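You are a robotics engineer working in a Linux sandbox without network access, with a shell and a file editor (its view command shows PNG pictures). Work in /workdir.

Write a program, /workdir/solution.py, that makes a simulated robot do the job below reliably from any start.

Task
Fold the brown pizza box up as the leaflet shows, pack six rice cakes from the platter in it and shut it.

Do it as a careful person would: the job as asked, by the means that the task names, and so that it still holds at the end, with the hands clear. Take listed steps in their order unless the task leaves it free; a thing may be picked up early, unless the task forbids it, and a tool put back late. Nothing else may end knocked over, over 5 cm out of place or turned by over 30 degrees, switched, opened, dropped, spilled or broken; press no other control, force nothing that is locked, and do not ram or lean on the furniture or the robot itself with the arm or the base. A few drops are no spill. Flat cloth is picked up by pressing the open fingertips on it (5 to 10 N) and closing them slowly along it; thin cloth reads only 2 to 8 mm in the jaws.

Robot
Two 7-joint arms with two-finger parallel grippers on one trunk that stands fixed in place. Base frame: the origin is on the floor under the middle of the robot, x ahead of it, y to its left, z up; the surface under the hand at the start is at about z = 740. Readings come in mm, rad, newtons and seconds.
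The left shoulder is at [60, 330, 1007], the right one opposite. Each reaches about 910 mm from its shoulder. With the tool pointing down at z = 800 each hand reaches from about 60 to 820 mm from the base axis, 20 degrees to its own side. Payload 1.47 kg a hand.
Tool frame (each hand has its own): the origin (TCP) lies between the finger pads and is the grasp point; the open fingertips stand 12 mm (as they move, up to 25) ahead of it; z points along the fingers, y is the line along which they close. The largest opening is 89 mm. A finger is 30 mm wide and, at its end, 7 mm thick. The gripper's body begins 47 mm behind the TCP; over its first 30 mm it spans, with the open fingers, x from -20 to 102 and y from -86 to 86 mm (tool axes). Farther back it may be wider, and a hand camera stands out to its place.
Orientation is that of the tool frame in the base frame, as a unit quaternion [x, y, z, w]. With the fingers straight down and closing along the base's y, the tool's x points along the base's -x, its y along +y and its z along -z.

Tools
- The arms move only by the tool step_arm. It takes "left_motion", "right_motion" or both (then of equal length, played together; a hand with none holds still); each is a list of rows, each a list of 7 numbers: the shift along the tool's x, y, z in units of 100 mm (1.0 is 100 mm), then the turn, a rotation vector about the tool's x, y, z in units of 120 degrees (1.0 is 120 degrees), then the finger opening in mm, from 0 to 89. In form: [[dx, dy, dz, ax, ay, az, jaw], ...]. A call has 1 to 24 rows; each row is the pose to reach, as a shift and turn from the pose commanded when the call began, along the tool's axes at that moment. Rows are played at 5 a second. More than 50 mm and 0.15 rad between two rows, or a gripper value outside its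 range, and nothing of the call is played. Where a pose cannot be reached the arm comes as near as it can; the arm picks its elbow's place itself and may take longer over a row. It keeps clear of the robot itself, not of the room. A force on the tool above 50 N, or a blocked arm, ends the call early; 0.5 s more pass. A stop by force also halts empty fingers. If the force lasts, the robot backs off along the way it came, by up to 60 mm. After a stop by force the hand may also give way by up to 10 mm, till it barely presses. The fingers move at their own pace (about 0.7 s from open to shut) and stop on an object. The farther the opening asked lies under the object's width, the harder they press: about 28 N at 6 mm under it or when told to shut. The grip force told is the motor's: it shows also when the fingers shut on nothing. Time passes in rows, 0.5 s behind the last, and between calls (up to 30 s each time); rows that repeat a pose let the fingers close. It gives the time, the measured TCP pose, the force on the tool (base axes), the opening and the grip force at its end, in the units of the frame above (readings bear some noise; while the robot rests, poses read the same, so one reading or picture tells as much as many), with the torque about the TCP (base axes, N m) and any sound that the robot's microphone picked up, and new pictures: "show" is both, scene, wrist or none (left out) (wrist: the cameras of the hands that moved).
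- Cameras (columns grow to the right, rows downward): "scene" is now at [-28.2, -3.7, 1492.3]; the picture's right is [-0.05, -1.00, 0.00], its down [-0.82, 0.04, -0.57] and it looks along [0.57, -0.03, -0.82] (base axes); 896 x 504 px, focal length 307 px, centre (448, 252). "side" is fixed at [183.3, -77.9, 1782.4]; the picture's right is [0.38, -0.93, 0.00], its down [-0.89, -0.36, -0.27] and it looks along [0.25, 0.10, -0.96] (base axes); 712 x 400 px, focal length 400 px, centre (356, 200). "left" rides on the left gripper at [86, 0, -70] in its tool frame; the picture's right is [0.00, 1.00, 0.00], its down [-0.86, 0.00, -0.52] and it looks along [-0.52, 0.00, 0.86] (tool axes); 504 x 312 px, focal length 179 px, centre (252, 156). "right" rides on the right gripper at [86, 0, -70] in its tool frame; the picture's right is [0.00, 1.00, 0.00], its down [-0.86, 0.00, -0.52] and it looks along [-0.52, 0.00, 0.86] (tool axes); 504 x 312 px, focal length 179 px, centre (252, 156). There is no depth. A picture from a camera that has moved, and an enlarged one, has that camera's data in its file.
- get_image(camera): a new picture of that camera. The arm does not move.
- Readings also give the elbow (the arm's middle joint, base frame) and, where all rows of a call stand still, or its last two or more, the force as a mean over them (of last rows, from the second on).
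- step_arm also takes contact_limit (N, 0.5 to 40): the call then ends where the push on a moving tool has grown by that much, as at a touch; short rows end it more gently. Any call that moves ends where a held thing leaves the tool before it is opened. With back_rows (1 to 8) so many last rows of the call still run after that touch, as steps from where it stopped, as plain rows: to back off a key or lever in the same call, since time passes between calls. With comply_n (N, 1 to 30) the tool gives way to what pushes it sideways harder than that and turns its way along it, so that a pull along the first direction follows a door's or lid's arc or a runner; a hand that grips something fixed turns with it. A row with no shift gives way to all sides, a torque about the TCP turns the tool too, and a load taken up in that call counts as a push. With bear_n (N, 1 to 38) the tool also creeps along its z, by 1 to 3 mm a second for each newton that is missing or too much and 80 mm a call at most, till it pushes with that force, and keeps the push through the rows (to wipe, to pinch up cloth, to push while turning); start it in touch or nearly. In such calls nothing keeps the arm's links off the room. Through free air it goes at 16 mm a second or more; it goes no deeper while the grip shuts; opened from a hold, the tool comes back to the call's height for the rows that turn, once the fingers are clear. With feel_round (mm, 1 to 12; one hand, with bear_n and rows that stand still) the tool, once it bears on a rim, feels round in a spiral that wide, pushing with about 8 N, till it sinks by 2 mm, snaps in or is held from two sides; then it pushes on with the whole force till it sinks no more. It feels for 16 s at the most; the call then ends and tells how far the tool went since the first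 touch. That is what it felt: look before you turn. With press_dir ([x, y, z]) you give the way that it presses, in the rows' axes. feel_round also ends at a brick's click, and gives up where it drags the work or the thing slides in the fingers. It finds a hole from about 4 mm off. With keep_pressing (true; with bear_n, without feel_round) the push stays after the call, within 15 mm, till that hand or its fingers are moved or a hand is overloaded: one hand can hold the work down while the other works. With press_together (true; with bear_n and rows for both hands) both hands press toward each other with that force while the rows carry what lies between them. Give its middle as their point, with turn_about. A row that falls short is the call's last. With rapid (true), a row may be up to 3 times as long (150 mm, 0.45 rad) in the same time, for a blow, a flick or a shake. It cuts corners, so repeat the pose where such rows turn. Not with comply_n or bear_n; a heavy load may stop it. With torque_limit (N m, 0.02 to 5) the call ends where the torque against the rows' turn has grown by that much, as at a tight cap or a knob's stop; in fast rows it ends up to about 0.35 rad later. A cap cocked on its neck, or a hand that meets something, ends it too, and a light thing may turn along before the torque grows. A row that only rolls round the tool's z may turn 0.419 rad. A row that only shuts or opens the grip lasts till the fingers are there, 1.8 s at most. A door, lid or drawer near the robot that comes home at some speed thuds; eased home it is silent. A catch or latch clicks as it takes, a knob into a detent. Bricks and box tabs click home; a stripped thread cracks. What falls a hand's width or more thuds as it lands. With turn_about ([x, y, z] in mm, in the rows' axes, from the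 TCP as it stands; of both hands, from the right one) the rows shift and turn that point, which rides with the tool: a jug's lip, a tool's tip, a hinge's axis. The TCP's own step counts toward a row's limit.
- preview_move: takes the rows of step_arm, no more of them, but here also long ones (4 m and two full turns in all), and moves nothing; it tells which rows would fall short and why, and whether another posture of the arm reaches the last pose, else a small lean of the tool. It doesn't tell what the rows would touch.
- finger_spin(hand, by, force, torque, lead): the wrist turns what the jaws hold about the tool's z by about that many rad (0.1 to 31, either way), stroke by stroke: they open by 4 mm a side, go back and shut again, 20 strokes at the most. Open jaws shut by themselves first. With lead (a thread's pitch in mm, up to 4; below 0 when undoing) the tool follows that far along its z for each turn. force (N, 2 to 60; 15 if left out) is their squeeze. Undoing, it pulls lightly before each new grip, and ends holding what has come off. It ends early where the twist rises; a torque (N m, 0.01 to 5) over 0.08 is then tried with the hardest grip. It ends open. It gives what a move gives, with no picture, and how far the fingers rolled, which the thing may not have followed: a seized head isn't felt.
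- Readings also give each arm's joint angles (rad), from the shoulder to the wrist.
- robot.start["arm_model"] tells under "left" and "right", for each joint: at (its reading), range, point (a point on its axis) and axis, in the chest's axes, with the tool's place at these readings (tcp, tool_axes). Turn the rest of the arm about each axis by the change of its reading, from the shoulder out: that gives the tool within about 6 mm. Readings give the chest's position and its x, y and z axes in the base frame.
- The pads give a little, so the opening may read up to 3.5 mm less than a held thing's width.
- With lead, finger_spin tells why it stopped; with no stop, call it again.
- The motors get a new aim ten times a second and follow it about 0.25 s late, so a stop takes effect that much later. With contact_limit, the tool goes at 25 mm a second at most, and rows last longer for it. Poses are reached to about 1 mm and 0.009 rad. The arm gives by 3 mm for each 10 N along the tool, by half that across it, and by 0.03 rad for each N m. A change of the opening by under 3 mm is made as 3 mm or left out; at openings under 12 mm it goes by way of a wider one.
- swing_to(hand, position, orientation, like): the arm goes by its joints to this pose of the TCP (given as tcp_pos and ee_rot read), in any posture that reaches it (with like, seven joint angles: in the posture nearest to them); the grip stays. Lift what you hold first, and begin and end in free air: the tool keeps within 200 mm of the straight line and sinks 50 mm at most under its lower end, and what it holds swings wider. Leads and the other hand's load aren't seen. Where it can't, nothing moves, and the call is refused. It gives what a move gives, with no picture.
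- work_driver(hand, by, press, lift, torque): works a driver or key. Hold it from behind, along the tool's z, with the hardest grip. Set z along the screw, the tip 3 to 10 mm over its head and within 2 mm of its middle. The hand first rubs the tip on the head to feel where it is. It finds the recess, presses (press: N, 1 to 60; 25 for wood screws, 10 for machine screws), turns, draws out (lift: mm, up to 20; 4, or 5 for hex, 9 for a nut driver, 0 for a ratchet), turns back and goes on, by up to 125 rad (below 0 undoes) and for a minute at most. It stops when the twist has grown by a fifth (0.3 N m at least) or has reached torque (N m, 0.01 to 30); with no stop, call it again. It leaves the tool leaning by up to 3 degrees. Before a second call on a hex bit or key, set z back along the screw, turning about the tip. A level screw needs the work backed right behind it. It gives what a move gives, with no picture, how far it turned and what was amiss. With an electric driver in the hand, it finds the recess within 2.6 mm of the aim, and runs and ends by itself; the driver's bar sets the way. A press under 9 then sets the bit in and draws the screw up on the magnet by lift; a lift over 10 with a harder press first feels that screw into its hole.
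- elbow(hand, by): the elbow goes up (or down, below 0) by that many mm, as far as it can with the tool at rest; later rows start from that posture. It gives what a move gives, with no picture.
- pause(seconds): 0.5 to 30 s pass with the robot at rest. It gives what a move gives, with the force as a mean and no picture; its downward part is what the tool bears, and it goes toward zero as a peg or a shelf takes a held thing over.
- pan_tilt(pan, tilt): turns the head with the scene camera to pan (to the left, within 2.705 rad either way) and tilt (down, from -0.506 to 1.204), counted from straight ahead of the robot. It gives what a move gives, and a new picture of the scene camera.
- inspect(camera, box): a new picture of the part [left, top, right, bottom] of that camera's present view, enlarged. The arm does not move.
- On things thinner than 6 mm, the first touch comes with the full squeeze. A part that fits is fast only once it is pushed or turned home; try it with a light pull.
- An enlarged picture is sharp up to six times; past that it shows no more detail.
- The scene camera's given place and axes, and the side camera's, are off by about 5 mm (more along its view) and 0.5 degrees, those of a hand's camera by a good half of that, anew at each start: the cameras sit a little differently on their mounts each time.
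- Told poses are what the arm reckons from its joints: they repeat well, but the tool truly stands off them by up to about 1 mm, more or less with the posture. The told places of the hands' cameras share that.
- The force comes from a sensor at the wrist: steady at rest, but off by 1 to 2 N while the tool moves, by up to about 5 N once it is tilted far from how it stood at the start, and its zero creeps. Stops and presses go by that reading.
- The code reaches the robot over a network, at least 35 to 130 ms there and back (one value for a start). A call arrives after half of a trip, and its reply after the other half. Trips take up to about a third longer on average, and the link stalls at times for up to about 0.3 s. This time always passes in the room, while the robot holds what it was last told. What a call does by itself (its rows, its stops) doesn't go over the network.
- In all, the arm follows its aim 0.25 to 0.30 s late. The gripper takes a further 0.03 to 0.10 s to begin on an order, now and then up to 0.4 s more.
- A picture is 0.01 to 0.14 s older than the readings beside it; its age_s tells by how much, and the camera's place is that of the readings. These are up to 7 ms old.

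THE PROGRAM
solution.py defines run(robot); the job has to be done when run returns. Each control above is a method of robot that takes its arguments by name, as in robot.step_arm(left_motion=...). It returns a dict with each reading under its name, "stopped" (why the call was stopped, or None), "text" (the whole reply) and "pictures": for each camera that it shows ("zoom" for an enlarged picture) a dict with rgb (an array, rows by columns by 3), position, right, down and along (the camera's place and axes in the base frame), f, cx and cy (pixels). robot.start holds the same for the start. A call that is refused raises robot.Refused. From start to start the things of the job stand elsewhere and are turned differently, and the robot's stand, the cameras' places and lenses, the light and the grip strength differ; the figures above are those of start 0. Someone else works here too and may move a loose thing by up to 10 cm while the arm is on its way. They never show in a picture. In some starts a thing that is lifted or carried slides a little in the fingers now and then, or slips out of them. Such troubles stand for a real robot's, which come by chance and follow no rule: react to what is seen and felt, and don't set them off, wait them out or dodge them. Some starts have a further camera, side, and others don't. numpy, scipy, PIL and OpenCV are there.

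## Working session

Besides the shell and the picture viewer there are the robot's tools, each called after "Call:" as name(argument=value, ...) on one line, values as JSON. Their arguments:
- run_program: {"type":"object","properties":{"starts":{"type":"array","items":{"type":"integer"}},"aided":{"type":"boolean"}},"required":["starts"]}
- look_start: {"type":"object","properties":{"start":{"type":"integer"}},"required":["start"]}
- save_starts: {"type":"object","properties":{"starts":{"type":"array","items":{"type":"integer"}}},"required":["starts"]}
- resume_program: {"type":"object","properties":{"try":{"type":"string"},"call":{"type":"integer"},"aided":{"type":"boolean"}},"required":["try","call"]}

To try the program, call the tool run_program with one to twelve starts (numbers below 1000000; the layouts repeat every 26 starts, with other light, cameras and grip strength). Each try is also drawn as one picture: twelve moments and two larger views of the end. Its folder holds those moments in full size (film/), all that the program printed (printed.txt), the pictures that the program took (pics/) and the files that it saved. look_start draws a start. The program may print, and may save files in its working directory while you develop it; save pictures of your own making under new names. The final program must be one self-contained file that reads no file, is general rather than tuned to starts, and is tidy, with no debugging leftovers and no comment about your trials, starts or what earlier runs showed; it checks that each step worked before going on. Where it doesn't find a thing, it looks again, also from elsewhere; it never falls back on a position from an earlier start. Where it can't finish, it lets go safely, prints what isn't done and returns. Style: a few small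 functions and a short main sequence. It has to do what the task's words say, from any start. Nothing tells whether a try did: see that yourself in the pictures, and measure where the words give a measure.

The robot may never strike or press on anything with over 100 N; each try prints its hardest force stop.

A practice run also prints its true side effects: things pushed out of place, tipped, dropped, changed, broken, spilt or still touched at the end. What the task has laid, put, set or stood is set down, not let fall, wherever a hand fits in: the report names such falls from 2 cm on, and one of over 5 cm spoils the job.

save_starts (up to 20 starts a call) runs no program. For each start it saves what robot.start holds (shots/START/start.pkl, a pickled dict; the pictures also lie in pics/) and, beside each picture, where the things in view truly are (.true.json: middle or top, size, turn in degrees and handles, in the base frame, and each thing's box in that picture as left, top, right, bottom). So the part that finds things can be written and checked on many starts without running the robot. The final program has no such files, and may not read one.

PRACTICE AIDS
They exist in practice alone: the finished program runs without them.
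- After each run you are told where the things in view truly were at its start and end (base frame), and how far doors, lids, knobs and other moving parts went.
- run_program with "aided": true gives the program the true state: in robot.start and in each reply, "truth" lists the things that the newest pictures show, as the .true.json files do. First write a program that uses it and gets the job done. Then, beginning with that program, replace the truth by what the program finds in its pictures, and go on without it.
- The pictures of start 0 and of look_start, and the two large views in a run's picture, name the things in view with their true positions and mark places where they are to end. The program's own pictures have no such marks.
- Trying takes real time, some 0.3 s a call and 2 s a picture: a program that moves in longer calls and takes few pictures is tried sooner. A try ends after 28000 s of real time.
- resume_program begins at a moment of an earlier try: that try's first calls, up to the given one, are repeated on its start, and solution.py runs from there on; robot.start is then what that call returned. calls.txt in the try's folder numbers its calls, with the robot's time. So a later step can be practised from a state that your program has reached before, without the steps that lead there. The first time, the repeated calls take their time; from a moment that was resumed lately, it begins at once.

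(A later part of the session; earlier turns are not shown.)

Call:
resume_program(try="028_start210", call=285, aided=true)

```text
start 210: the program ran to its end; ended at 718 s after 206 calls; force stops 0; side effects: cake tray was pushed out of place; picture: runs/033_start210/film.png
truly, at the start (base frame, mm): brown pizza box middle [650.0, 116.0, 741.0], turned 0.0 degrees; rice cake middle [650.0, -168.0, 758.0], turned -94.0 degrees; brown pizza box inside top [650.0, 118.0, 743.0], turned 0.0 degrees; rice cake middle [725.0, -168.0, 758.0], turned -89.0 degrees; rice cake middle [575.0, -168.0, 758.0], turned -87.0 degrees; rice cake middle [575.0, -242.0, 758.0], turned -87.0 degrees; rice cake middle [650.0, -242.0, 758.0], turned -94.0 degrees; rice cake middle [725.0, -242.0, 758.0], turned -89.0 degrees; brown pizza box left side middle [538.0, 116.0, 741.0], turned to 0.0 degrees (shut 90.0, open 0.0); brown pizza box left front ear middle [538.0, -1.0, 741.0], turned to -0.0 degrees (shut 90.0, open 0.0); brown pizza box left back ear middle [539.0, 233.0, 741.0], turned to 0.0 degrees (shut 90.0, open 0.0); brown pizza box front wall middle [650.0, 0.0, 741.0], turned to -0.0 degrees (shut 90.0, open 0.0); brown pizza box back wall middle [650.0, 233.0, 741.0], turned to -0.0 degrees (shut 90.0, open 0.0); brown pizza box wall top middle [650.0, -29.0, 741.0], turned to -0.0 degrees (shut 90.0, open 0.0); brown pizza box inner wall middle [650.0, -57.0, 741.0], turned to 0.0 degrees (shut 90.0, open 0.0); brown pizza box left lid wing middle [548.0, 348.0, 741.0], turned to 0.0 degrees (shut 90.0, open 0.0)
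truly, at the end (base frame, mm): brown pizza box middle [574.0, -240.0, 741.0], turned 8.0 degrees; rice cake middle [518.0, -208.0, 757.0], turned -82.0 degrees; brown pizza box inside top [573.0, -239.0, 743.0], turned 8.0 degrees; rice cake middle [526.0, -275.0, 757.0], turned -82.0 degrees; rice cake middle [567.0, -201.0, 757.0], turned -82.0 degrees; rice cake middle [577.0, -271.0, 757.0], turned -82.0 degrees; rice cake middle [616.0, -194.0, 757.0], turned -82.0 degrees; rice cake middle [625.0, -264.0, 757.0], turned -82.0 degrees; brown pizza box lid flap middle [560.0, -139.0, 973.0], turned to -5.4 degrees (shut 90.0, open 0.0); brown pizza box right lid wing middle [642.0, -137.0, 867.0], turned to 90.3 degrees (shut 90.0, open 0.0); brown pizza box lid middle [558.0, -128.0, 866.0], turned to 46.1 degrees (shut 90.0, open 0.0); brown pizza box left lid wing middle [480.0, -159.0, 867.0], turned to 92.3 degrees (shut 90.0, open 0.0); brown pizza box wall top middle [586.0, -328.0, 791.0], turned to 91.6 degrees (shut 90.0, open 0.0); brown pizza box inner wall middle [585.0, -324.0, 767.0], turned to 87.6 degrees (shut 90.0, open 0.0); brown pizza box right side middle [659.0, -228.0, 767.0], turned to 90.1 degrees (shut 90.0, open 0.0); brown pizza box front wall middle [586.0, -331.0, 767.0], turned to 89.4 degrees (shut 90.0, open 0.0)
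truly, parts that move: brown pizza box left side turns from 90 (shut) to 0 (open) degrees: 0 at the start, 0 to 89.9 on the way, 89.9 at the end; brown pizza box left front ear turns from 90 (shut) to 0 (open) degrees: -0 at the start, -0 to -0 on the way, -0 at the end; brown pizza box left back ear turns from 90 (shut) to 0 (open) degrees: 0 at the start, 0 to 89.2 on the way, 89.2 at the end; brown pizza box front wall turns from 90 (shut) to 0 (open) degrees: -0 at the start, -0 to 89.5 on the way, 89.4 at the end; brown pizza box back wall turns from 90 (shut) to 0 (open) degrees: -0 at the start, -0 to 90.6 on the way, 50.6 at the end; brown pizza box wall top turns from 90 (shut) to 0 (open) degrees: -0 at the start, -0 to 91.6 on the way, 91.6 at the end; brown pizza box inner wall turns from 90 (shut) to 0 (open) degrees: 0 at the start, 0 to 97.5 on the way, 87.6 at the end; brown pizza box left lid wing turns from 90 (shut) to 0 (open) degrees: 0 at the start, 0 to 94.8 on the way, 92.3 at the end
```

```bash
cd /workdir; cat runs/033_start210/log.txt | grep -v "tuck l\|tuck r" | sed 's/  */ /g; s/floor=0.0//' | cut -c1-200
```

```text
 look #288 t=0 cpu=1.1 x=550 y=-5 yaw=0.3 sh [0.7 0.99 0.94] | err [0.1 1.2 0.3] | true FFE=90
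 bear right [-0.7 3.1 17.2]
 VARIANT 66 12 # 302 FL [0.5 0.5 0.3] FR [0.1 0.3 0.4] x=548.0 y=-11.0 yaw=-1.0  BW=90.5 lid=63.4 flap=54.5
 (-97.5, 78) # 304 FL [0.3 1.1 1.7] FR [-0.7 -1.3 0.3] x=548.0 y=-11.0 yaw=-1.0  lid=63.0 flap=68.3
 (-91, 70) # 306 FL [0.8 0.9 1.4] FR [ 0.2 -1.3 0.6] x=548.0 y=-11.0 yaw=-1.0  lid=63.1 flap=81.3
 (-83, 63.5) # 308 FL [1.3 0.9 0.2] FR [-0.2 -1.8 0.7] x=548.0 y=-11.0 yaw=-1.0  lid=63.9 flap=93.0
 (-75, 59) # 310 FL [0.9 0.7 0.1] FR [-0.1 -1.6 0.9] x=548.0 y=-11.0 yaw=-1.0  lid=65.0 flap=104.4
 VARIANT 67 4 # 314 FL [ 0.6 -0.2 0.4] FR [0.2 0.1 0.3] x=548.0 y=-11.0 yaw=-1.0  BW=90.5 lid=64.3 flap=56.7
 (-97.5, 78) # 316 FL [0.5 0.8 1.4] FR [-0.7 -1.4 0.4] x=548.0 y=-11.0 yaw=-1.0  lid=64.7 flap=76.6
 (-91, 70) # 318 FL [0.8 0.7 0.1] FR [-0.2 -1.6 0.8] x=548.0 y=-11.0 yaw=-1.0  lid=65.4 flap=88.4
 (-83, 63.5) # 320 FL [ 1. 0.5 -0.1] FR [-0.4 -1.9 0.9] x=548.0 y=-11.0 yaw=-1.0  lid=69.4 flap=96.6
 (-75, 59) # 322 FL [ 1.2 0. -0.6] FR [ 0.1 -2. 0.9] x=548.0 y=-11.0 yaw=-1.0  lid=71.5 flap=105.7
 VARIANT 71 12 # 326 FL [0.8 0. 0.4] FR [-0.3 0.4 0.4] x=548.0 y=-11.0 yaw=-1.0  BW=89.5 lid=69.7 flap=59.1
 (-100, 70) # 328 FL [ 1.1 0.3 -0.3] FR [-0.1 -0.5 0.7] x=548.0 y=-11.0 yaw=-1.0  BW=89.1 lid=70.5 flap=76.5
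 (-90, 62) # 330 FL [ 0.9 0.5 -0.3] FR [ 0.3 -1.3 0.9] x=548.0 y=-11.0 yaw=-1.0  lid=72.2 flap=89.2
 (-83, 60.5) # 332 FL [1. 1.1 0.2] FR [-0.4 -1.8 0.6] x=548.0 y=-11.0 yaw=-1.0  lid=72.8 flap=98.5
 (-75, 59) # 334 FL [1. 0.9 0.2] FR [ 0.8 -2. 0.8] x=548.0 y=-11.0 yaw=-1.0  lid=73.3 flap=109.6
 VARIANT 71 12 # 338 FL [ 1.3 -0.5 0. ] FR [0.2 0.2 0.9] x=548.0 y=-11.0 yaw=-1.0  BW=89.6 lid=70.0 flap=60.3
 (-100, 70) # 340 FL [ 1.1 -0.6 -0.8] FR [ 0.6 -0.6 1.4] x=548.0 y=-11.0 yaw=-1.0  lid=75.8 flap=74.5
 (-90, 60) # 342 FL [ 0.9 -0.5 -0.8] FR [ 0.7 -1. 1. ] x=548.0 y=-10.0 yaw=-1.0  BW=85.9 lid=77.2 flap=89.7
 (-83, 57.5) # 344 FL [ 1. -0.4 -0.8] FR [ 0. -0.9 1.2] x=547.0 y=-6.0 yaw=-1.0  lid=77.6 flap=93.5
 (-75, 55) # 346 FL [ 1. -0.4 -0.8] FR [ 0.9 -0.8 1.3] x=547.0 y=4.0 yaw=0.0  lid=78.2 flap=91.6
 LET GO NoneType: None 
 look #354 t=567.3 cpu=3.1 x=548 y=5 yaw=-0.3 lid=42 BW=52 sh [0.71 0.99 0.86] | err [ 0.7 0.8 -0.3] | true lid=45
== 19 shut the lid #354 t=567.3
 r6 None # 356 FL [ 0.6 -0.4 -0.6] FR [0.2 0.7 1.4] x=547.0 y=4.0 yaw=0.0 
 r3 None # 358 FL [ 0.7 -0.3 -0.5] FR [-0.1 1.4 4.9] x=547.0 y=4.0 yaw=0.0 
 r2 None # 360 FL [ 0.7 -0.3 -0.6] FR [-1. 1.9 12.7] x=547.0 y=4.0 yaw=0.0 
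 r1 None # 362 FL [ 0.8 -0.2 -0.5] FR [ 0.2 4. 15.8] x=547.0 y=4.0 yaw=0.0 
 r1 None # 364 FL [ 0.7 -0.3 -0.6] FR [-0.7 3.4 18.1] x=547.0 y=4.0 yaw=0.0 
 bear right [-0.9 2.7 16.7]
 l6 None # 366 FL [ 1. -0.7 -0.9] FR [-0.5 3.5 18.1] x=547.0 y=4.0 yaw=0.0  lid=44.7 flap=59.8
 l3 None # 368 FL [ 1.2 -0.4 -1. ] FR [-0.3 4. 17.9] x=547.0 y=4.0 yaw=0.0  lid=44.7 flap=59.8
 l6 None # 370 FL [ 1. -0.1 -0.7] FR [-0.8 3.6 18.1] x=547.0 y=4.0 yaw=0.0  lid=54.7 flap=59.8
 r16 None # 372 FL [ 0.9 -0.3 -0.9] FR [0.4 0. 0.7] x=545.0 y=0.0 yaw=-1.0  lid=54.7 flap=59.8
 l13 None # 374 FL [1.4 0.6 3.2] FR [0.3 0.3 0.7] x=549.0 y=-63.0 yaw=2.0  BW=81.6 lid=59.2 flap=59.8
 l5 None # 376 FL [ 1. -0.2 -0.6] FR [0.3 0.1 0.9] x=549.0 y=-63.0 yaw=2.0  BW=77.6 lid=57.9 flap=59.7
 look #378 t=591.6 cpu=3.2 x=549 y=-59 yaw=2.3 sh [0.44 0.58] SEARCHED | err [0.3 3.7 0.3] | true lid=58 BW=78
 l5 None # 380 FL [-5.8 22.4 28.2] FR [ 4. -13.7 -1.3] x=553.0 y=-75.0 yaw=-1.0  BW=90.6 lid=49.8 flap=73.4
 r14 None # 382 FL [-0.2 4.5 11. ] FR [ 1.1 -3.5 0.8] x=553.0 y=-76.0 yaw=2.0  BW=90.5 lid=58.8 flap=107.2
 #383 t=602.3 stopped in row 6 (left hand): the force on the tool changed by as much as was asked; the commanded pose now li 
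 l8r8 stopped in row 6 (le # 384 FL [-0.4 2.6 3.1] FR [ 0.9 -2.2 -0.4] x=554.0 y=-79.0 yaw=1.0  BW=90.0 lid=59.0 flap=104.4
 l2 None # 386 FL [3.3 1.6 3.5] FR [ 0.4 -1.5 -0.5] x=554.0 y=-79.0 yaw=1.0  BW=83.6 lid=65.7 flap=96.4
 r12 None # 388 FL [ 0.9 -0.1 -0.3] FR [0.2 0.2 0.3] x=553.0 y=-80.0 yaw=1.0  BW=84.0 lid=67.4 flap=-0.0
 LET GO e "solution.py", line 1062, in shut tuck_flap(rig, box) ~~~~~~~~~^^^^^^^^^^ File "solution.py", line 1186, in <lambda> old = globals()[name]; globals()[name] = lambda *a, **k: f(old, *a, **k) 
 l3 None # 390 FL [ 0.8 -0.4 -1.1] FR [0.4 0.1 0.6] x=553.0 y=-80.0 yaw=1.0  BW=66.9 lid=55.2 flap=0.1
 l8 None # 392 FL [ 0.6 -0.4 -0.7] FR [0.2 0.2 0.4] x=553.0 y=-80.0 yaw=1.0  flap=0.1
 r3 None # 394 FL [ 0.6 -0.4 -0.7] FR [0.4 0.4 0.3] x=553.0 y=-80.0 yaw=1.0  lid=44.1 flap=0.1
 r3 None # 396 FL [ 0.6 -0.3 -0.5] FR [0. 0. 0.5] x=553.0 y=-80.0 yaw=1.0  flap=0.1
 look #399 t=612.8 cpu=4.6 x=553 y=-79 yaw=1.3 lid=42 BW=50 sh [0.71 0.95 0.96] | err [0.3 0.9 0.3] | true 
 FAILED CHECK shut the lid
== 19 shut the lid #399 t=612.8
 r6 None # 401 FL [ 0.6 -0.2 -0.7] FR [0.2 0.4 1.1] x=553.0 y=-80.0 yaw=1.0 
 r3 None # 403 FL [ 0.7 -0.3 -0.7] FR [-0.2 0.5 4.7] x=553.0 y=-80.0 yaw=1.0 
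 r2 None # 405 FL [ 0.6 -0.2 -0.7] FR [-2.1 0.9 14.3] x=553.0 y=-80.0 yaw=1.0 
 r1 None # 407 FL [ 0.6 -0.3 -0.6] FR [-0.9 2. 16.2] x=553.0 y=-80.0 yaw=1.0 
 r1 None # 409 FL [ 0.6 -0.2 -0.6] FR [-1.8 1.8 18.1] x=553.0 y=-80.0 yaw=1.0 
 bear right [-2. 1.4 17. ]
 l6 None # 411 FL [ 0.8 -0.2 -1.1] FR [-1.7 2. 18.6] x=553.0 y=-80.0 yaw=1.0  lid=44.1 flap=0.1
 l3 None # 413 FL [ 0.7 -0.3 -1.1] FR [-2. 2. 18.9] x=553.0 y=-80.0 yaw=1.0  lid=44.1 flap=0.1
 l6 None # 415 FL [ 1. 0.3 -1.1] FR [-1.7 2.3 18.8] x=553.0 y=-80.0 yaw=1.0  lid=54.6 flap=0.2
 r16 None # 417 FL [ 0.6 -0.3 -0.8] FR [0.7 0.1 0.3] x=553.0 y=-80.0 yaw=1.0  lid=55.1 flap=0.2
 l13 None # 419 FL [ 0.8 0. -0.4] FR [0.1 0.2 0.8] x=561.0 y=-133.0 yaw=3.0  BW=83.0 lid=63.8 flap=0.6
 l5 None # 421 FL [ 0.8 -0.1 -0.5] FR [0.2 0.3 0.9] x=561.0 y=-133.0 yaw=3.0  BW=81.8 lid=60.3 flap=0.6
 look #423 t=638.0 cpu=3.4 x=562 y=-129 yaw=3.5 sh [0.44 0.5 ] SEARCHED | err [1. 3.8 0.5] | true WT=92 BW=82
 l4 None # 425 FL [-1.1 2.7 2.9] FR [ 0.4 -1.1 -0.2] x=561.0 y=-133.0 yaw=3.0  BW=90.5 lid=68.9 flap=-38.3
 r13 None # 427 FL [ 1.3 0.3 -0.1] FR [ 0.3 -1.9 1.4] x=559.0 y=-115.0 yaw=4.0  BW=86.1 lid=78.9 flap=-28.9
 l8r8 None # 429 FL [0.6 0.3 2. ] FR [ 0.6 -0.8 0.4] x=559.0 y=-115.0 yaw=4.0  BW=88.6 lid=88.1 flap=-35.9
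 r2 None # 431 FL [ 0.8 -0.1 -0.4] FR [-0.1 0.7 0.3] x=559.0 y=-115.0 yaw=4.0  BW=88.4 lid=89.5 flap=-6.3
 r2 None # 433 FL [ 0.7 -0.7 -0.1] FR [0. 0.4 0.4] x=559.0 y=-115.0 yaw=4.0  BW=88.5 lid=88.8 flap=-6.0
 l7r7 None # 435 FL [ 0.9 -0.3 -1. ] FR [-6.3 1. 15. ] x=560.0 y=-115.0 yaw=4.0  BW=87.6 lid=91.4 flap=1.1
 r4 None # 438 FL [ 0.8 -0.4 -0.9] FR [0.1 0.2 0.5] x=560.0 y=-115.0 yaw=4.0  BW=86.7 lid=84.1 flap=1.1
 l9 None # 440 FL [ 0.8 -0.3 -0.5] FR [0.1 0. 0.3] x=560.0 y=-115.0 yaw=4.0  lid=84.1 flap=1.1
 r12 None # 442 FL [ 0.6 -0.2 -1. ] FR [0.2 0.7 0.2] x=560.0 y=-115.0 yaw=4.0  lid=54.3 flap=1.1
 look #446 t=666.7 cpu=4.1 x=559 y=-114 yaw=3.5 lid=53 BW=52 sh [0.53 0.99 0.94] | err [-0.6 0.8 -0.5] | true WT=92 lid=54
 FAILED CHECK shut the lid
== 19 shut the lid #446 t=666.7
 r6 None # 448 FL [ 0.7 -0.2 -0.6] FR [-0.1 0.9 1.3] x=560.0 y=-115.0 yaw=4.0 
 r3 None # 450 FL [ 0.7 -0.1 -0.6] FR [1.1 1.4 3.4] x=560.0 y=-115.0 yaw=4.0 
 r2 None # 452 FL [ 0.6 -0.1 -0.7] FR [-1. 1.5 14.7] x=560.0 y=-115.0 yaw=4.0 
 r1 None # 454 FL [ 0.6 -0.1 -0.6] FR [-0.1 1.9 16.9] x=560.0 y=-115.0 yaw=4.0 
 bear right [ 0. 1. 15.6]
 l6 None # 456 FL [ 0.9 -0.3 -1.2] FR [-0.5 1.9 17.5] x=560.0 y=-115.0 yaw=4.0  lid=54.3 flap=1.1
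 l3 None # 458 FL [ 0.8 -0.1 -0.9] FR [-0.3 2.1 17.2] x=560.0 y=-115.0 yaw=4.0  lid=54.3 flap=1.1
 l4 None # 460 FL [ 0.7 -0.3 -0.8] FR [-0.1 1.8 17. ] x=560.0 y=-115.0 yaw=4.0  lid=60.5 flap=1.1
 r16 None # 462 FL [ 0.8 -0.4 -0.8] FR [0. 0.3 0.4] x=559.0 y=-116.0 yaw=3.0  lid=61.1 flap=1.1
 l13 None # 464 FL [0.7 2. 4. ] FR [0.3 0.1 0.3] x=572.0 y=-235.0 yaw=7.0  BW=61.8 lid=61.1 flap=-3.3
 l5 None # 466 FL [ 0.8 -0.5 -0.9] FR [0.3 0.3 0.4] x=572.0 y=-235.0 yaw=7.0  BW=53.2 lid=56.8
 look #468 t=690.1 cpu=3.1 x=558 y=-127 yaw=7.4 sh [0.38 0.19] SEARCHED | err [-13.5 107.5 0.4] | true lid=57 WT=92 BW=53
 l3 None # 470 FL [ 0.4 -0.2 -1. ] FR [0.1 0.4 0.4] x=572.0 y=-235.0 yaw=7.0  BW=53.2 lid=56.8
 r11 None # 472 FL [ 0.5 -0.3 -1.1] FR [-0.1 0.2 0.5] x=572.0 y=-235.0 yaw=7.0  BW=53.2 lid=56.8
 l8r8 None # 474 FL [ 0.6 0.3 -0.1] FR [0.1 0.4 0.5] x=572.0 y=-235.0 yaw=7.0  BW=54.5 lid=57.8
 r2 None # 476 FL [ 0.9 -0.1 -0.9] FR [0.3 0.4 0.6] x=572.0 y=-235.0 yaw=7.0  BW=54.5 lid=57.7
 r2 None # 478 FL [0.3 2.2 0.7] FR [ 0.3 -0.4 0.4] x=574.0 y=-240.0 yaw=8.0  BW=53.4 lid=46.1
 l7r7 None # 480 FL [ 0.9 -0.3 -1. ] FR [-0.1 0.3 0.3] x=574.0 y=-240.0 yaw=8.0  BW=50.6 lid=46.1
 r4 None # 483 FL [ 0.9 -0.2 -1. ] FR [-0.1 0. 0.2] x=574.0 y=-240.0 yaw=8.0  BW=50.6 lid=46.1
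 l9 None # 485 FL [ 0.2 -0.5 -0.6] FR [-0.1 -0.1 0.3] x=574.0 y=-240.0 yaw=8.0  BW=50.6 lid=46.1
 r12 None # 487 FL [ 0.4 0.2 -0.8] FR [-0.2 0.6 0.2] x=574.0 y=-240.0 yaw=8.0  lid=46.1 flap=-5.4
 look #491 t=718.0 cpu=10.9 x=574 y=-240 yaw=7.8 lid=46 BW=51 sh [0.69 0.96 0.95] SEARCHED | err [-0.5 0.5 -0.2] | true flap=-5 lid=46 WT=92
 FAILED CHECK shut the lid
RESULT False
```

```bash
cd /workdir/dev && ls && wc -l p1_model.py p2_see.py p3_rig.py p4_steps.py && cat p4_steps.py
```

```text
a1.py
a2.py
a3.py
a4.py
a5.py
b1.py
b2.py
b3.py
b4.py
ck.py
data.py
dbg.py
dbg2.py
e1.py
e10.py
e11.py
e2.py
e3.py
e4.py
e5.py
e6.py
e7.py
e8.py
e9.py
ed.py
ev1.py
ev10.py
ev11.py
ev2.py
ev3.py
ev3.sh
ev4.py
ev4.sh
ev5.py
ev6.py
ev7.py
ev8.py
ev9.py
final.py
final_027.py
final_028.py
flt.sh
geo.py
l2.py
layouts.json
lib0.py
lib1.py
lint.py
loc.py
looks.py
main1.py
mc.py
mk.sh
mv.py
p1_model.027
p1_model.py
p2_see.027
p2_see.py
p3_rig.027
p3_rig.py
p4_steps.027
p4_steps.py
pv.py
rp.py
see.py
see_old.py
sim.py
sim_old.py
sim_old2.py
st.py
state210.py
sv.py
t0.py
t1.py
t2.py
t3.py
t4.py
t5.py
tab.py
tools.py
tq.py
tsw.py
x1.py
  132 p1_model.py
  235 p2_see.py
  236 p3_rig.py
  542 p4_steps.py
 1145 total
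# ---------------------------------------------------------------- Finding and placing the box

def survey(rig, box):
    """Finds the blank, the table's edge and the cakes, and how the cameras sit and take the card's colour."""
    from_afar = rig.views(*CAMERAS)
    box.update(search(Box(x=550, y=50), from_afar, 280))
    for hand, side in HANDS.items():
        above = vec(min(box["x"], 600), box["y"] + 30 + 150 * side, TABLE + 190)
        rig.swing(hand, Pose(above, tool(0, 180 - 40 * side, 28), 89))
    close = rig.views(*CAMERAS)
    rig.tints = {view.camera: card_tint(box, view) for view in close}
    views = [view.tune(rig.tints[view.camera]) for view in close + from_afar]
    found, shares = fit(box, views, rig.mounts)
    box.update(found)
    rig.edge, rig.platter = table_edge(box, views), find_cakes(views, box.at(0, -320))
    return min(shares[:2]) > 0.55 and len(rig.platter) >= 4


def pull_blank(rig, box, goal):
    """The open fingers, lightly on the table, draw the blank along by its far edge, which also squares it."""
    def spot(b, gap, height):
        return tip_at(b.at(135.3 + gap, 68, height - CARD / 2), b.tool(1, 180, 30), 89, -15)
    hover(rig, goal, "right")
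    rig.go("left", spot(box, 15, 70), spot(box, 15, 25))
    free = rig.force("left")
    for height in (-1.5, -2.5, -3.5, -4.5):
        rig.go("left", spot(box, 15, height), step=13)
        if (rig.force("left") - free)[2] > 3.5:
            break
    rig.go("left", spot(goal, 0, height), spot(goal, 8, 0), spot(goal, 8, 40), step=15)
    hover(rig, goal, "left")


def slide_tray(rig, box, goal):
    """Pinches the near wall, or the front wall once that is locked, and slides the tray by it."""
    hand, spot, camera = ("right", (0, -88), 0) if box.front_locked() else ("left", (-87, 20), 90)

    def grip(b, jaw, height=15):
        return tip_at(b.at(*spot, height), b.tool(camera), jaw)
    release(rig, box)
    come_down(rig, hand, grip(box, 36))
    rig.go(hand, opened(grip(box, 36), 0), grip(box, 0), grip(goal, 0), grip(goal, 0), step=16)
    rig.go(hand, opened(grip(goal, 0), 26), grip(goal, 26, 75))
    hover(rig, goal, hand)


def bring(rig, box, shove, **place):
    """Moves the box to a place unless it is there, and makes sure of it."""
    def within(mm, degrees):
        return all(abs(box[name] - value) < (degrees if name == "yaw" else mm) for name, value in place.items())
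    if not within(7, 2.5):
        shove(rig, box, box.but(**place))
        box.update(place)
        look(rig, box)
    if not within(10, 4.5):
        raise Trouble("the box did not come along")


def bring_to_edge(rig, box):
    """Flat card can't be taken off the table, so the blank's near side has to jut over the edge."""
    bring(rig, box, pull_blank, x=min(box["x"], rig.edge + 48), yaw=0)
    return True


# ---------------------------------------------------------------- Walls and ears

def start_far_wall(rig, box):
    """Holds the far wall down and tilts the rest, which leaves a gap for a finger under that wall."""
    def lifted(angle):
        R = box.tool(0, 180, 35)
        edge = box.at(86.5, -20) + turn(box.way(0, 1), angle).apply(box.way(-223, 0, -CARD / 2))
        return tip_at(edge + 15 * R.apply(Z), R, 0, 15)

    def holder(angle):
        return touch(box.at(116, 20, np.interp(angle, [0, 21, 33], [14.5, 2.5, -6.5])), box.tool(0, 90, 15))
    press(rig, "left", box.at(116, 20, CARD / 2), box.tool(0, 90, 15), 20)
    hook(rig, "right", lifted(0), box.way(-5, 0))
    rig.go("right", *map(lifted, span(0, 44, 5)), step=25)
    back = span(44, 0, 5)
    rig.both(left=map(holder, back), right=[*map(lifted, back), shifted(lifted(0), box.way(-5, 0))], step=25)
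    hover(rig, box, "left")
    rig.go("right", drawn_back(rig.aim["right"], 55))
    hover(rig, box, "right")


def fold_near_wall(rig, box):
    def pose(angle):
        R = box.tool(0, 180, ramp(angle, 55, 90, 35, 0))
        return behind(box.but(near_wall=angle), "near_wall", -136.5, -20, R, ramp(angle, 90, 130, 13, 10))
    hold(rig, box, "left", 30, 24)
    hook(rig, "right", pose(0), box.way(-5, 0))
    overbend(rig, box, "right", pose, 0, 155, 7)


def fold_far_wall(rig, box):
    def pose(angle):
        R = box.tool(0, 0, ramp(angle, 78, 90, 12, 0))
        return off_table(behind(box.but(far_wall=angle), "far_wall", 136.5, 25, R, ramp(angle, 90, 130, 13, 10)))
    hold(rig, box, "right", -35, 24)
    come_down(rig, "left", shifted(pose(17), box.way(15, 0, 60)), 105)
    rig.go("left", *(shifted(pose(17), box.way(15, 0, height)) for height in (14, 6, 2, 0)), step=25)
    overbend(rig, box, "left", pose, 17, 159, 7)


def fold_ear(rig, box, side, end):
    """Sweeps an ear in and pinches it flat on its wall. `side` is 1 for the far wall, `end` is 1 for the back."""
    def spot(inward, beyond, jaw=0, height=7):
        return tip_at(box.at(side * (86.5 - inward), end * (88 + beyond), height), box.tool(90 * end), jaw)
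    hand, holder = ("left", "right") if end > 0 else ("right", "left")
    if box["x"] < 403:
        bring(rig, box, slide_tray, x=414, yaw=0)
    hold(rig, box, holder, -40 * end)
    come_down(rig, hand, spot(-36, 48, 0, 19))
    sweep = [spot(-36, 48), spot(-10, 53), spot(15, 44), spot(27, 28), opened(spot(27, 28), 24)]
    straddle = [spot(19, 23, 24), opened(spot(19, 23, 24), 50), spot(9, 17, 50), spot(10, 3, 50)]
    pinch = [spot(13, -2, 40), spot(13, -8, 33), spot(8, -18, 23), *[spot(3, -24, 10)] * 4]
    rig.go(hand, *sweep, *straddle, *pinch, step=26)
    rig.go(hand, opened(pinch[-1], 43), spot(16, -16, 43), spot(16, -16, 43, 62), step=26)


def raise_front_wall(rig, box):
    def pose(angle):
        return behind(box.but(front_wall=angle), "inner_wall", -82, -178, box.tool(0, 180, 35), 17, box.way(0, 0.3))
    hover(rig, box, "right")
    bring(rig, box, slide_tray, x=rig.edge + 45, yaw=0)
    hold(rig, box, "left", 45)
    hook(rig, "right", pose(0), box.way(-6, 0, -3))
    rig.go("right", *map(pose, span(0, 92)), step=25)
    rig.go("right", *map(pose, span(92, 36, 14)), shifted(pose(36), box.way(-15, -15)))
    hover(rig, box, "right")


def crease_wall_top(rig, box):
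    """Takes the inner wall between the fingers, as in a fork, and turns it about the front wall's upper crease."""
    def fork(angle, jaw=7):
        bent = box.but(front_wall=box["front_wall"] - angle / 9, wall_top=angle)
        R = Rotation.from_matrix(bent.frame("wall_top")[0]) * turn(X, -90)
        return Pose(bent.at(0, -165.7 - min(1.5, angle / 20 - 3), on="wall_top"), R, jaw)
    if box["x"] < 435:
        bring(rig, box, slide_tray, x=475, yaw=0)
    hold(rig, box, "left", 45)
    first = box["wall_top"]
    come_down(rig, "right", drawn_back(fork(first, 30), 70), 135)
    rig.go("right", fork(first, 30), step=25)
    rig.go("right", fork(first), *map(fork, span(first, 100)), *[fork(100)] * 3)
    rig.go("right", *map(fork, span(100, 50)), fork(50, 24), drawn_back(fork(50, 24), 70))


def on_inner_wall(box, R, u, reach, *angles):
    """The fingertips on the inner wall, `reach` from its crease, at these angles of the front's three creases."""
    bent = box.but(**dict(zip(("front_wall", "wall_top", "inner_wall"), (*angles, 0))))
    return touch(bent.at(u, -148.5 - reach, -CARD / 2, "inner_wall"), R, bent.way(0, 0, 1, "inner_wall"))


def backing(box, gap, height=30):
    """The fingertips at the outer face of the upright front wall."""
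    return touch(box.at(-12, -93 - gap, height), box.tool(0, -90, 40), box.way(0, 1))


def lay_inner_wall_over(rig, box):
    """The right hand pushes the front wall upright, and the inner wall on over the tray."""
    walls = span(min(24, box["front_wall"] - 10), 80)
    stages = [(wall, ramp(wall, 30, 70, min(45, box["wall_top"]), 45)) for wall in walls]
    stages += [(86, 55), (90, 65), (90, 78), (90, 90), (90, 104)]
    way = [on_inner_wall(box, box.tool(0, -90, 40), 24, 12, *stage) for stage in stages]
    come_down(rig, "right", drawn_back(way[0], 50), 115)
    rig.go("right", *way, step=14)


def tuck_inner_wall(rig, box):
    """The left hand takes the inner wall over and turns it down, while the right one backs the front wall."""
    R, start = box.tool(0, 90, 40), rig.aim["left"]
    way = [on_inner_wall(box, R, -12, ramp(angle, 20, 60, 25, 37), 90, 92, angle) for angle in span(20, 72)]
    rig.go("left", shifted(start, 15 * Z), shifted(start, 80 * Z), shifted(way[0], 40 * Z), step=25)
    rig.go("left", way[0], step=10)
    rig.go("right", shifted(rig.aim["right"], 20 * Z), backing(box, 25, 70), backing(box, 25), backing(box, 0), step=20)
    rig.both(left=way, right=[backing(box, -2)], step=8)


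def push_tabs_home(rig, box):
    """Squeezes the inner wall against the front wall, lifting a little, then draws it down till the tabs drop in."""
    def squeeze(pushes, rises):
        rig.both(left=[shifted(start, box.way(0, -push, rise)) for push, rise in zip(pushes, rises)],
                 right=[backing(box, -2 - push / 2, 30 - 0.4 * rise) for push, rise in zip(pushes, rises)])
    start, depth = rig.aim["left"], 0
    for deeper in (22, 27, 31):
        if norm(rig.force("left")) < 27:
            pushes, depth = span(depth, deeper, 1.9)[1:], deeper
            squeeze(pushes, np.interp(pushes, [0, 12, 31], [0, 8, 15]))
    squeeze(depth - span(1, 6, 1), span(9, -6, 3))


def roll_inner_wall(rig, box):
    hold(rig, box, "left", 45)
    lay_inner_wall_over(rig, box)
    tuck_inner_wall(rig, box)
    push_tabs_home(rig, box)
    eased = touch(box.at(-12, -68, 22), box.tool(0, 90, 40), box.way(0, -1))
    rig.both(left=[eased], right=[backing(box, 15)], step=5)
    rig.both(left=[shifted(rig.aim["left"], box.way(0, 50, 80))], right=[backing(box, 20, 90)])
    for hand in HANDS:
        hover(rig, box, hand)


def seat_tabs(rig, box):
    """Presses on the wall's top if the tabs have not been heard to click."""
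    if not rig.clicks:
        press(rig, "right", box.at(0, -87, 51.5), box.tool(0), 24)
        release(rig, box)
        look(rig, box)
    return True


# ---------------------------------------------------------------- The lid

def flap_corner(rig, box):
    """A place on the flap's edge that is clear of the table."""
    return min(-58, rig.edge - box.at(0, 350)[0] - 21)


def raise_lid(rig, box):
    def pose(angle):
        bent, u = box.but(back_wall=angle, lid=min(angle, 9)), ramp(angle, 20, 60, flap_corner(rig, box), -20)
        return behind(bent, "flap", u, 354, box.tool(0, 90, 35), 17, inward=(0, -1))
    bring(rig, box, slide_tray, x=rig.edge + 42, y=max(-30, *(cake[1] + 162 for cake in rig.platter)), yaw=2)
    hold(rig, box, "right", 20)
    hook(rig, "left", pose(0), box.way(0, 9, -3))
    rig.go("left", *map(pose, span(0, 88, 7)), step=30)
    rig.go("left", *map(pose, span(88, 22, 11)), shifted(pose(22), box.way(0, 40, -10)))
    hover(rig, box, "left")


def start_far_wing(rig, box):
    """While the lid stands off the table, the fingers fork its far wing and bend it up."""
    def fork(angle, jaw=7):
        bent = box.but(far_wing=angle)
        R = Rotation.from_matrix(bent.frame("far_wing")[0]) * turn(X, 90)
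        return tip_at(bent.at(105, 274, on="far_wing"), R, jaw)
    hold(rig, box, "right", 20)
    first = box["far_wing"]
    rig.go("left", drawn_back(shifted(fork(first, 34), 30 * Z), 100), drawn_back(fork(first, 34), 50))
    rig.go("left", fork(first, 34), step=25)
    rig.go("left", opened(fork(first, 34), 7), *map(fork, span(first, 88)))
    rig.go("left", fork(44), opened(fork(44), 26), drawn_back(opened(fork(44), 26), 60))
    hover(rig, box, "left")


def on_lid(box, angle, v=228):
    return touch(box.but(back_wall=angle, lid=0).at(0, v, CARD / 2, "lid"), box.tool(0, -90, 33))


def hold_lid(rig, box):
    """Sees to it that the right hand presses the lid flat on the table, which tilts the tray up."""
    if not box["floor"]:
        rest = box["back_wall"]
        rig.go("right", raised_to(rig.aim["right"], 125), shifted(on_lid(box, rest), box.way(0, -25, 30)))
        box.update(back_wall=0, floor=23)
        rig.go("right", *(on_lid(box, angle) for angle in span(rest + 5, 3, 6)), step=20)
        bear(rig, "right", box.at(0, 228, CARD / 2), box.tool(0, -90, 33), 24)
        look(rig, box)


def let_lid_up(rig, box):
    if box["floor"]:
        box.update(back_wall=23, floor=0)
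        rig.go("right", *(on_lid(box, angle, 240) for angle in span(0, 48)), step=25)
        hover(rig, box, "right")
        look(rig, box)


def wing_pose(box, name, angle):
    side = -PANELS[name].axis[1]
    facing = box.way(-0.3 * side * (angle < 90), 0)
    return behind(box.but(**{name: angle}), name, 116 * side, 292, box.tool(0, 90, 40), 16, facing, (-0.5 * side, -0.8))


def fold_far_wing(rig, box):
    def pose(angle):
        return off_table(wing_pose(box, "far_wing", angle))
    hold_lid(rig, box)
    rig.go("left", *(shifted(pose(35), box.way(22, 5, height)) for height in (70, 14, 6, 0)), step=30)
    overbend(rig, box, "left", pose, 35, 175, 1)


def fold_near_wing(rig, box):
    def pose(angle):
        return wing_pose(box, "near_wing", angle)
    hold_lid(rig, box)
    hook(rig, "left", pose(0), box.way(0, 9, -3))
    overbend(rig, box, "left", pose, 0, 175, 1)


def fold_flap(rig, box):
    def pose(angle):
        u, depth = ramp(angle, 45, 85, flap_corner(rig, box), 0), ramp(angle, 20, 120, 17, 12)
        return behind(box.but(flap=angle), "flap", u, 354, box.tool(0, 90, 35), depth, inward=(0, -1))
    hold_lid(rig, box)
    hook(rig, "left", pose(0), box.way(0, 9, -3))
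    overbend(rig, box, "left", pose, 0, 112, 0.5)


# ---------------------------------------------------------------- Packing

def look_for_cakes(rig, box):
    """All the cakes in sight from above the platter. If none is outside the box, it looks from elsewhere too."""
    platter = vec(*np.mean(rig.platter, 0)[:2], TABLE + 170)
    for shift in (-25 * X, -70 * X - 60 * Y):
        rig.go("right", Pose(platter + shift, tool(0), 0))
        cakes = find_cakes(rig.views("right", "scene"), (platter + box.at(0, 0)) / 2)
        if not all(map(box.holds, cakes)):
            break
    return sorted(cakes, key=lambda cake: (not box.holds(cake), cake[0] - 0.3 * cake[1]))


def finger_room(box, cake, yaw, cakes):
    """Whether fingers that close across `yaw` get down beside a cake, clear of the other cakes and of the walls."""
    def clear(things, *room):
        return all((np.abs((thing - cake)[:2] @ matrix(Z, yaw)[:2, :2]) > room).any() for thing in things)
    walls = [box.at(*spot) for k in span(-88, 88) for spot in ((k, -88), (k, 88), (-88, k), (88, k))]
    return clear([other for other in cakes if other is not cake], 38, 61) and clear(walls, 20, 41)


def not_packed(rig, box, cakes):
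    return [cake for cake in cakes if all(apart(cake, box.at(*place)) > 22 for place in rig.packed)]


def next_move(rig, box, cakes, misses):
    """A cake that is not yet in its place, the hand's turn for it and a free place; other ones after a miss."""
    loose = not_packed(rig, box, cakes)
    ways = [(cake, turned) for turned in (0, 90) for cake in loose if finger_room(box, cake, cake[2] + turned, cakes)]
    ways = ways or [(cake, turned) for cake in loose if not box.holds(cake) for turned in (0, 90)]
    places = [place for place in CAKE_PLACES if place not in rig.packed]
    if not ways or not places:
        return None
    cake, turned = ways[misses % len(ways)]
    others = [other for other in loose if other is not cake]
    places = [place for place in places if all(apart(box.at(*place), other) > 40 for other in others)] or places
    return cake, turned, places[misses % len(places)]


def reach_cake(rig, box, cake, turned):
    """Goes over a cake, following it if it has been moved, and sinks the open fingers round it."""
    for _ in range(5):
        rig.go("right", tip_at(vec(*cake[:2], TABLE + 66), tool(cake[2] + turned), 58))
        loose = not_packed(rig, box, find_cakes(rig.views("right"), cake))
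        seen = min(loose, key=lambda other: apart(other, cake), default=None)
        if seen is None or apart(seen, cake) > 110:
            return False
        cake, moved = seen, apart(seen, cake)
        if moved < 5:
            around = opened(tip_at(vec(*cake[:2], TABLE + 13.5), tool(cake[2] + turned), 41), 58)
            return rig.go("right", shifted(around, 45 * Z), around, step=12, contact_limit=4)
    return False


def grip_gently(rig):
    """Closes a little farther each time, until the fingers bear on the cake with a few newtons."""
    for jaw in (41, 39.5, 38, 36.5):
        rig.go("right", opened(rig.aim["right"], 48), *[opened(rig.aim["right"], jaw)] * 2)
        if rig.grip("right") > 2:
            return True
    return False


def set_down(rig, pose):
    """Lowers the cake to a pose and lets go. False tells that it slipped out or that something is in the way."""
    rig.go("right", shifted(pose, 64 * Z), shifted(pose, 36 * Z), step=35)
    if rig.grip("right") > 1:
        rig.go("right", pose, step=12, contact_limit=4)
    down = rig.pose("right").p[2] < pose.p[2] + 14
    if down:
        rig.go("right", opened(rig.aim["right"], pose.jaw + 11))
    rig.go("right", opened(shifted(pose, 64 * Z), rig.aim["right"].jaw))
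    return down


def pack_cake(rig, box, cake, turned, place):
    if not (reach_cake(rig, box, cake, turned) and grip_gently(rig)):
        rig.go("right", opened(rig.aim["right"], 58), opened(raised_to(rig.aim["right"], 105), 58))
        return False
    source = rig.aim["right"]
    target = tip_at(box.at(*place, 11.5), box.tool(0), source.jaw)
    rig.go("right", shifted(source, 64 * Z), shifted(target, 64 * Z), step=35)
    if rig.grip("right") > 1 and set_down(rig, target):
        return True
    if rig.grip("right") > 1:
        set_down(rig, source)
    return False


def pack(rig, box):
    """Done when two of three signs agree: six were set down, six are seen in the box, none is seen outside it."""
    let_lid_up(rig, box)
    bring(rig, box, slide_tray, x=rig.edge + 100, yaw=0)
    misses = 0
    while True:
        cakes = look_for_cakes(rig, box)
        move = next_move(rig, box, cakes, misses)
        if not move or misses > 3:
            break
        if pack_cake(rig, box, *move):
            rig.packed.append(move[2])
            misses = 0
        else:
            misses += 1
    hover(rig, box, "right")
    look(rig, box)
    inside = list(filter(box.holds, find_cakes(rig.views("right", "scene"), box.at(0, 0))))
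    signs = len(rig.packed) == 6, len(inside) >= 6, all(map(box.holds, cakes))
    rig.packed = [place for place in rig.packed if any(apart(box.at(*place), cake) < 22 for cake in inside)]
    return sum(signs) >= 2


# ---------------------------------------------------------------- Shutting

def swing_lid_over(rig, box):
    """Pushes the lid over by its end, while the right hand keeps the tray from sliding."""
    def pose(angle):
        lid = max(box["lid"] + 6, angle - 90)
        R, depth = box.tool(0, 90, ramp(angle, 90, 180, 35, 25)), ramp(angle, 16, 66, 17, 24)
        return behind(box.but(back_wall=angle - lid, lid=lid), "lid", 0, 314, R, depth, inward=(0, -1))
    first = max(16, box["back_wall"] + box["lid"] - 2)
    if first < 110:
        press(rig, "right", box.at(0, -88, 51.5), box.tool(0, -90, 38), 18)
    hook(rig, "left", pose(first), box.way(0, 9, -3))
    rig.go("left", *map(pose, span(first, max(first, 120), 6)), step=30)
    lifted = shifted(rig.aim["right"], 24 * Z)
    rig.go("right", lifted, lifted, shifted(lifted, box.way(0, -40)), at_flap(box, -160, 80), at_flap(box, -135, 86))
    rig.go("left", *map(pose, span(max(first, 120), 156, 6)), step=14)


def at_flap(box, v, height=59):
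    return tip_at(box.at(0, v, height), box.tool(-90, -90, 12), 0, -15)


def tuck_flap(rig, box):
    """After a fresh look, the left hand lowers the lid while the right steers the flap in behind the front wall."""
    def pose(angle, v=216.5):
        bent = box.but(back_wall=90, lid=angle)
        return touch(bent.at(0, v, -CARD / 2, "lid"), box.tool(0, 90, 32), bent.way(0, 0, 1, "lid"))
    rig.go("left", pose(66, 290), pose(66, 250), step=12)
    rig.holding.add("left")
    seen = box.but(back_wall=90, lid=66)
    look(rig, seen)
    box.update(x=seen["x"], y=seen["y"], yaw=seen["yaw"])
    rig.go("left", pose(66), pose(71), step=12)
    rig.go("right", at_flap(box, -110, 84), at_flap(box, -100, 70), at_flap(box, -90, 62), at_flap(box, -75), step=7)
    guiding = [at_flap(box, v) for v in (-75, -75, -76, -78, -82, -86, -90, -94)]
    if not rig.both(left=map(pose, span(73, 87, 2)), right=guiding, contact_limit=20):
        rig.go("left", pose(66), step=6)
        hover(rig, box, "right")
        raise Trouble("the flap did not go in")
    rig.go("right", at_flap(box, -100, 85), step=15)


def shut(rig, box):
    if box["lid"] < 78:
        swing_lid_over(rig, box)
        tuck_flap(rig, box)
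    flat = tip_at(box.at(0, -79, 51.5), box.tool(-90))
    rig.go("right", shifted(flat, 32 * Z), step=25)
    rig.both(right=[flat, shifted(flat, -6 * Z)], left=[shifted(rig.aim["left"], box.way(0, 15, 30))], step=6)
    rig.wait(2)
    rig.go("right", shifted(flat, 30 * Z), step=10)
    for hand in HANDS:
        hover(rig, box, hand)
    rig.wait(3)


# ---------------------------------------------------------------- The job

def let_go(rig, box):
    """Sets down a cake that is held and takes both hands clear, the one that holds the box last."""
    for hand in sorted(HANDS, key=lambda hand: hand in rig.holding):
        with suppress(Trouble, rig.robot.Refused):
            if 33 < rig.pose(hand).jaw < 47 and rig.grip(hand) > 1:
                rig.go(hand, shifted(rig.aim[hand], Z * (TABLE + 36 - rig.aim[hand].p[2])), step=12, contact_limit=4)
            if hand == "right" and box["floor"]:
                let_lid_up(rig, box)
            empty = not rig.aim[hand].jaw and rig.pose(hand).jaw <= 1.5
            loose = opened(rig.aim[hand], 0 if empty else min(89, rig.pose(hand).jaw + 12))
            rig.go(hand, loose, drawn_back(loose, 50), step=25)
            hover(rig, box, hand)


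def fold(action, *arguments, least, **angles):
    """A step that folds, and then sees whether the first panel named has come to `least` degrees."""
    def step(rig, box):
        try:
            action(rig, box, *arguments)
            look(rig, box, **angles)
        except Trouble:
            let_go(rig, box)
            look(rig, box, **angles)
        return box[next(iter(angles))] >= least
    return step


STEPS = {
    "find the box and the cakes": survey,
    "bring the blank to the table's edge": bring_to_edge,
    "start the far side wall": fold(start_far_wall, least=7, far_wall=13),
    "fold the near side wall": fold(fold_near_wall, least=76, near_wall=86, near_front_ear=-13, near_back_ear=-13),
    "fold the far side wall": fold(fold_far_wall, least=76, far_wall=86, far_front_ear=-13, far_back_ear=-13),
    "fold the far back ear": fold(fold_ear, 1, 1, least=80, far_back_ear=91),
    "fold the near back ear": fold(fold_ear, -1, 1, least=80, near_back_ear=92),
    "fold the far front ear": fold(fold_ear, 1, -1, least=80, far_front_ear=91),
    "fold the near front ear": fold(fold_ear, -1, -1, least=80, near_front_ear=92),
    "raise the front wall": fold(raise_front_wall, least=35, front_wall=44),
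    "crease the front wall's top": fold(crease_wall_top, least=33, wall_top=47, front_wall=36),
    "roll the inner wall in": fold(roll_inner_wall, least=82, front_wall=90, wall_top=82, inner_wall=97),
    "seat its tabs": seat_tabs,
    "raise the back wall and the lid": fold(raise_lid, least=20, back_wall=28),
    "start the far wing": fold(start_far_wing, least=28, far_wing=43),
    "fold the far wing": fold(fold_far_wing, least=80, far_wing=94),
    "fold the near wing": fold(fold_near_wing, least=80, near_wing=94),
    "fold the flap": fold(fold_flap, least=35, flap=54),
    "pack six rice cakes": pack,
    "shut the lid": fold(shut, least=87, lid=92, back_wall=88),
}


def attempt(rig, box, step):
    for _ in range(3):
        try:
            if step(rig, box):
                return True
        except (Trouble, rig.robot.Refused):
            let_go(rig, box)
            with suppress(Trouble):
                look(rig, box)
    return False


def run(robot):
    rig, box = Rig(robot), Box()
    todo = list(STEPS)
    while todo and attempt(rig, box, STEPS[todo[0]]):
        todo.pop(0)
    if todo:
        let_go(rig, box)
        print("Not done:", "; ".join(todo))
```

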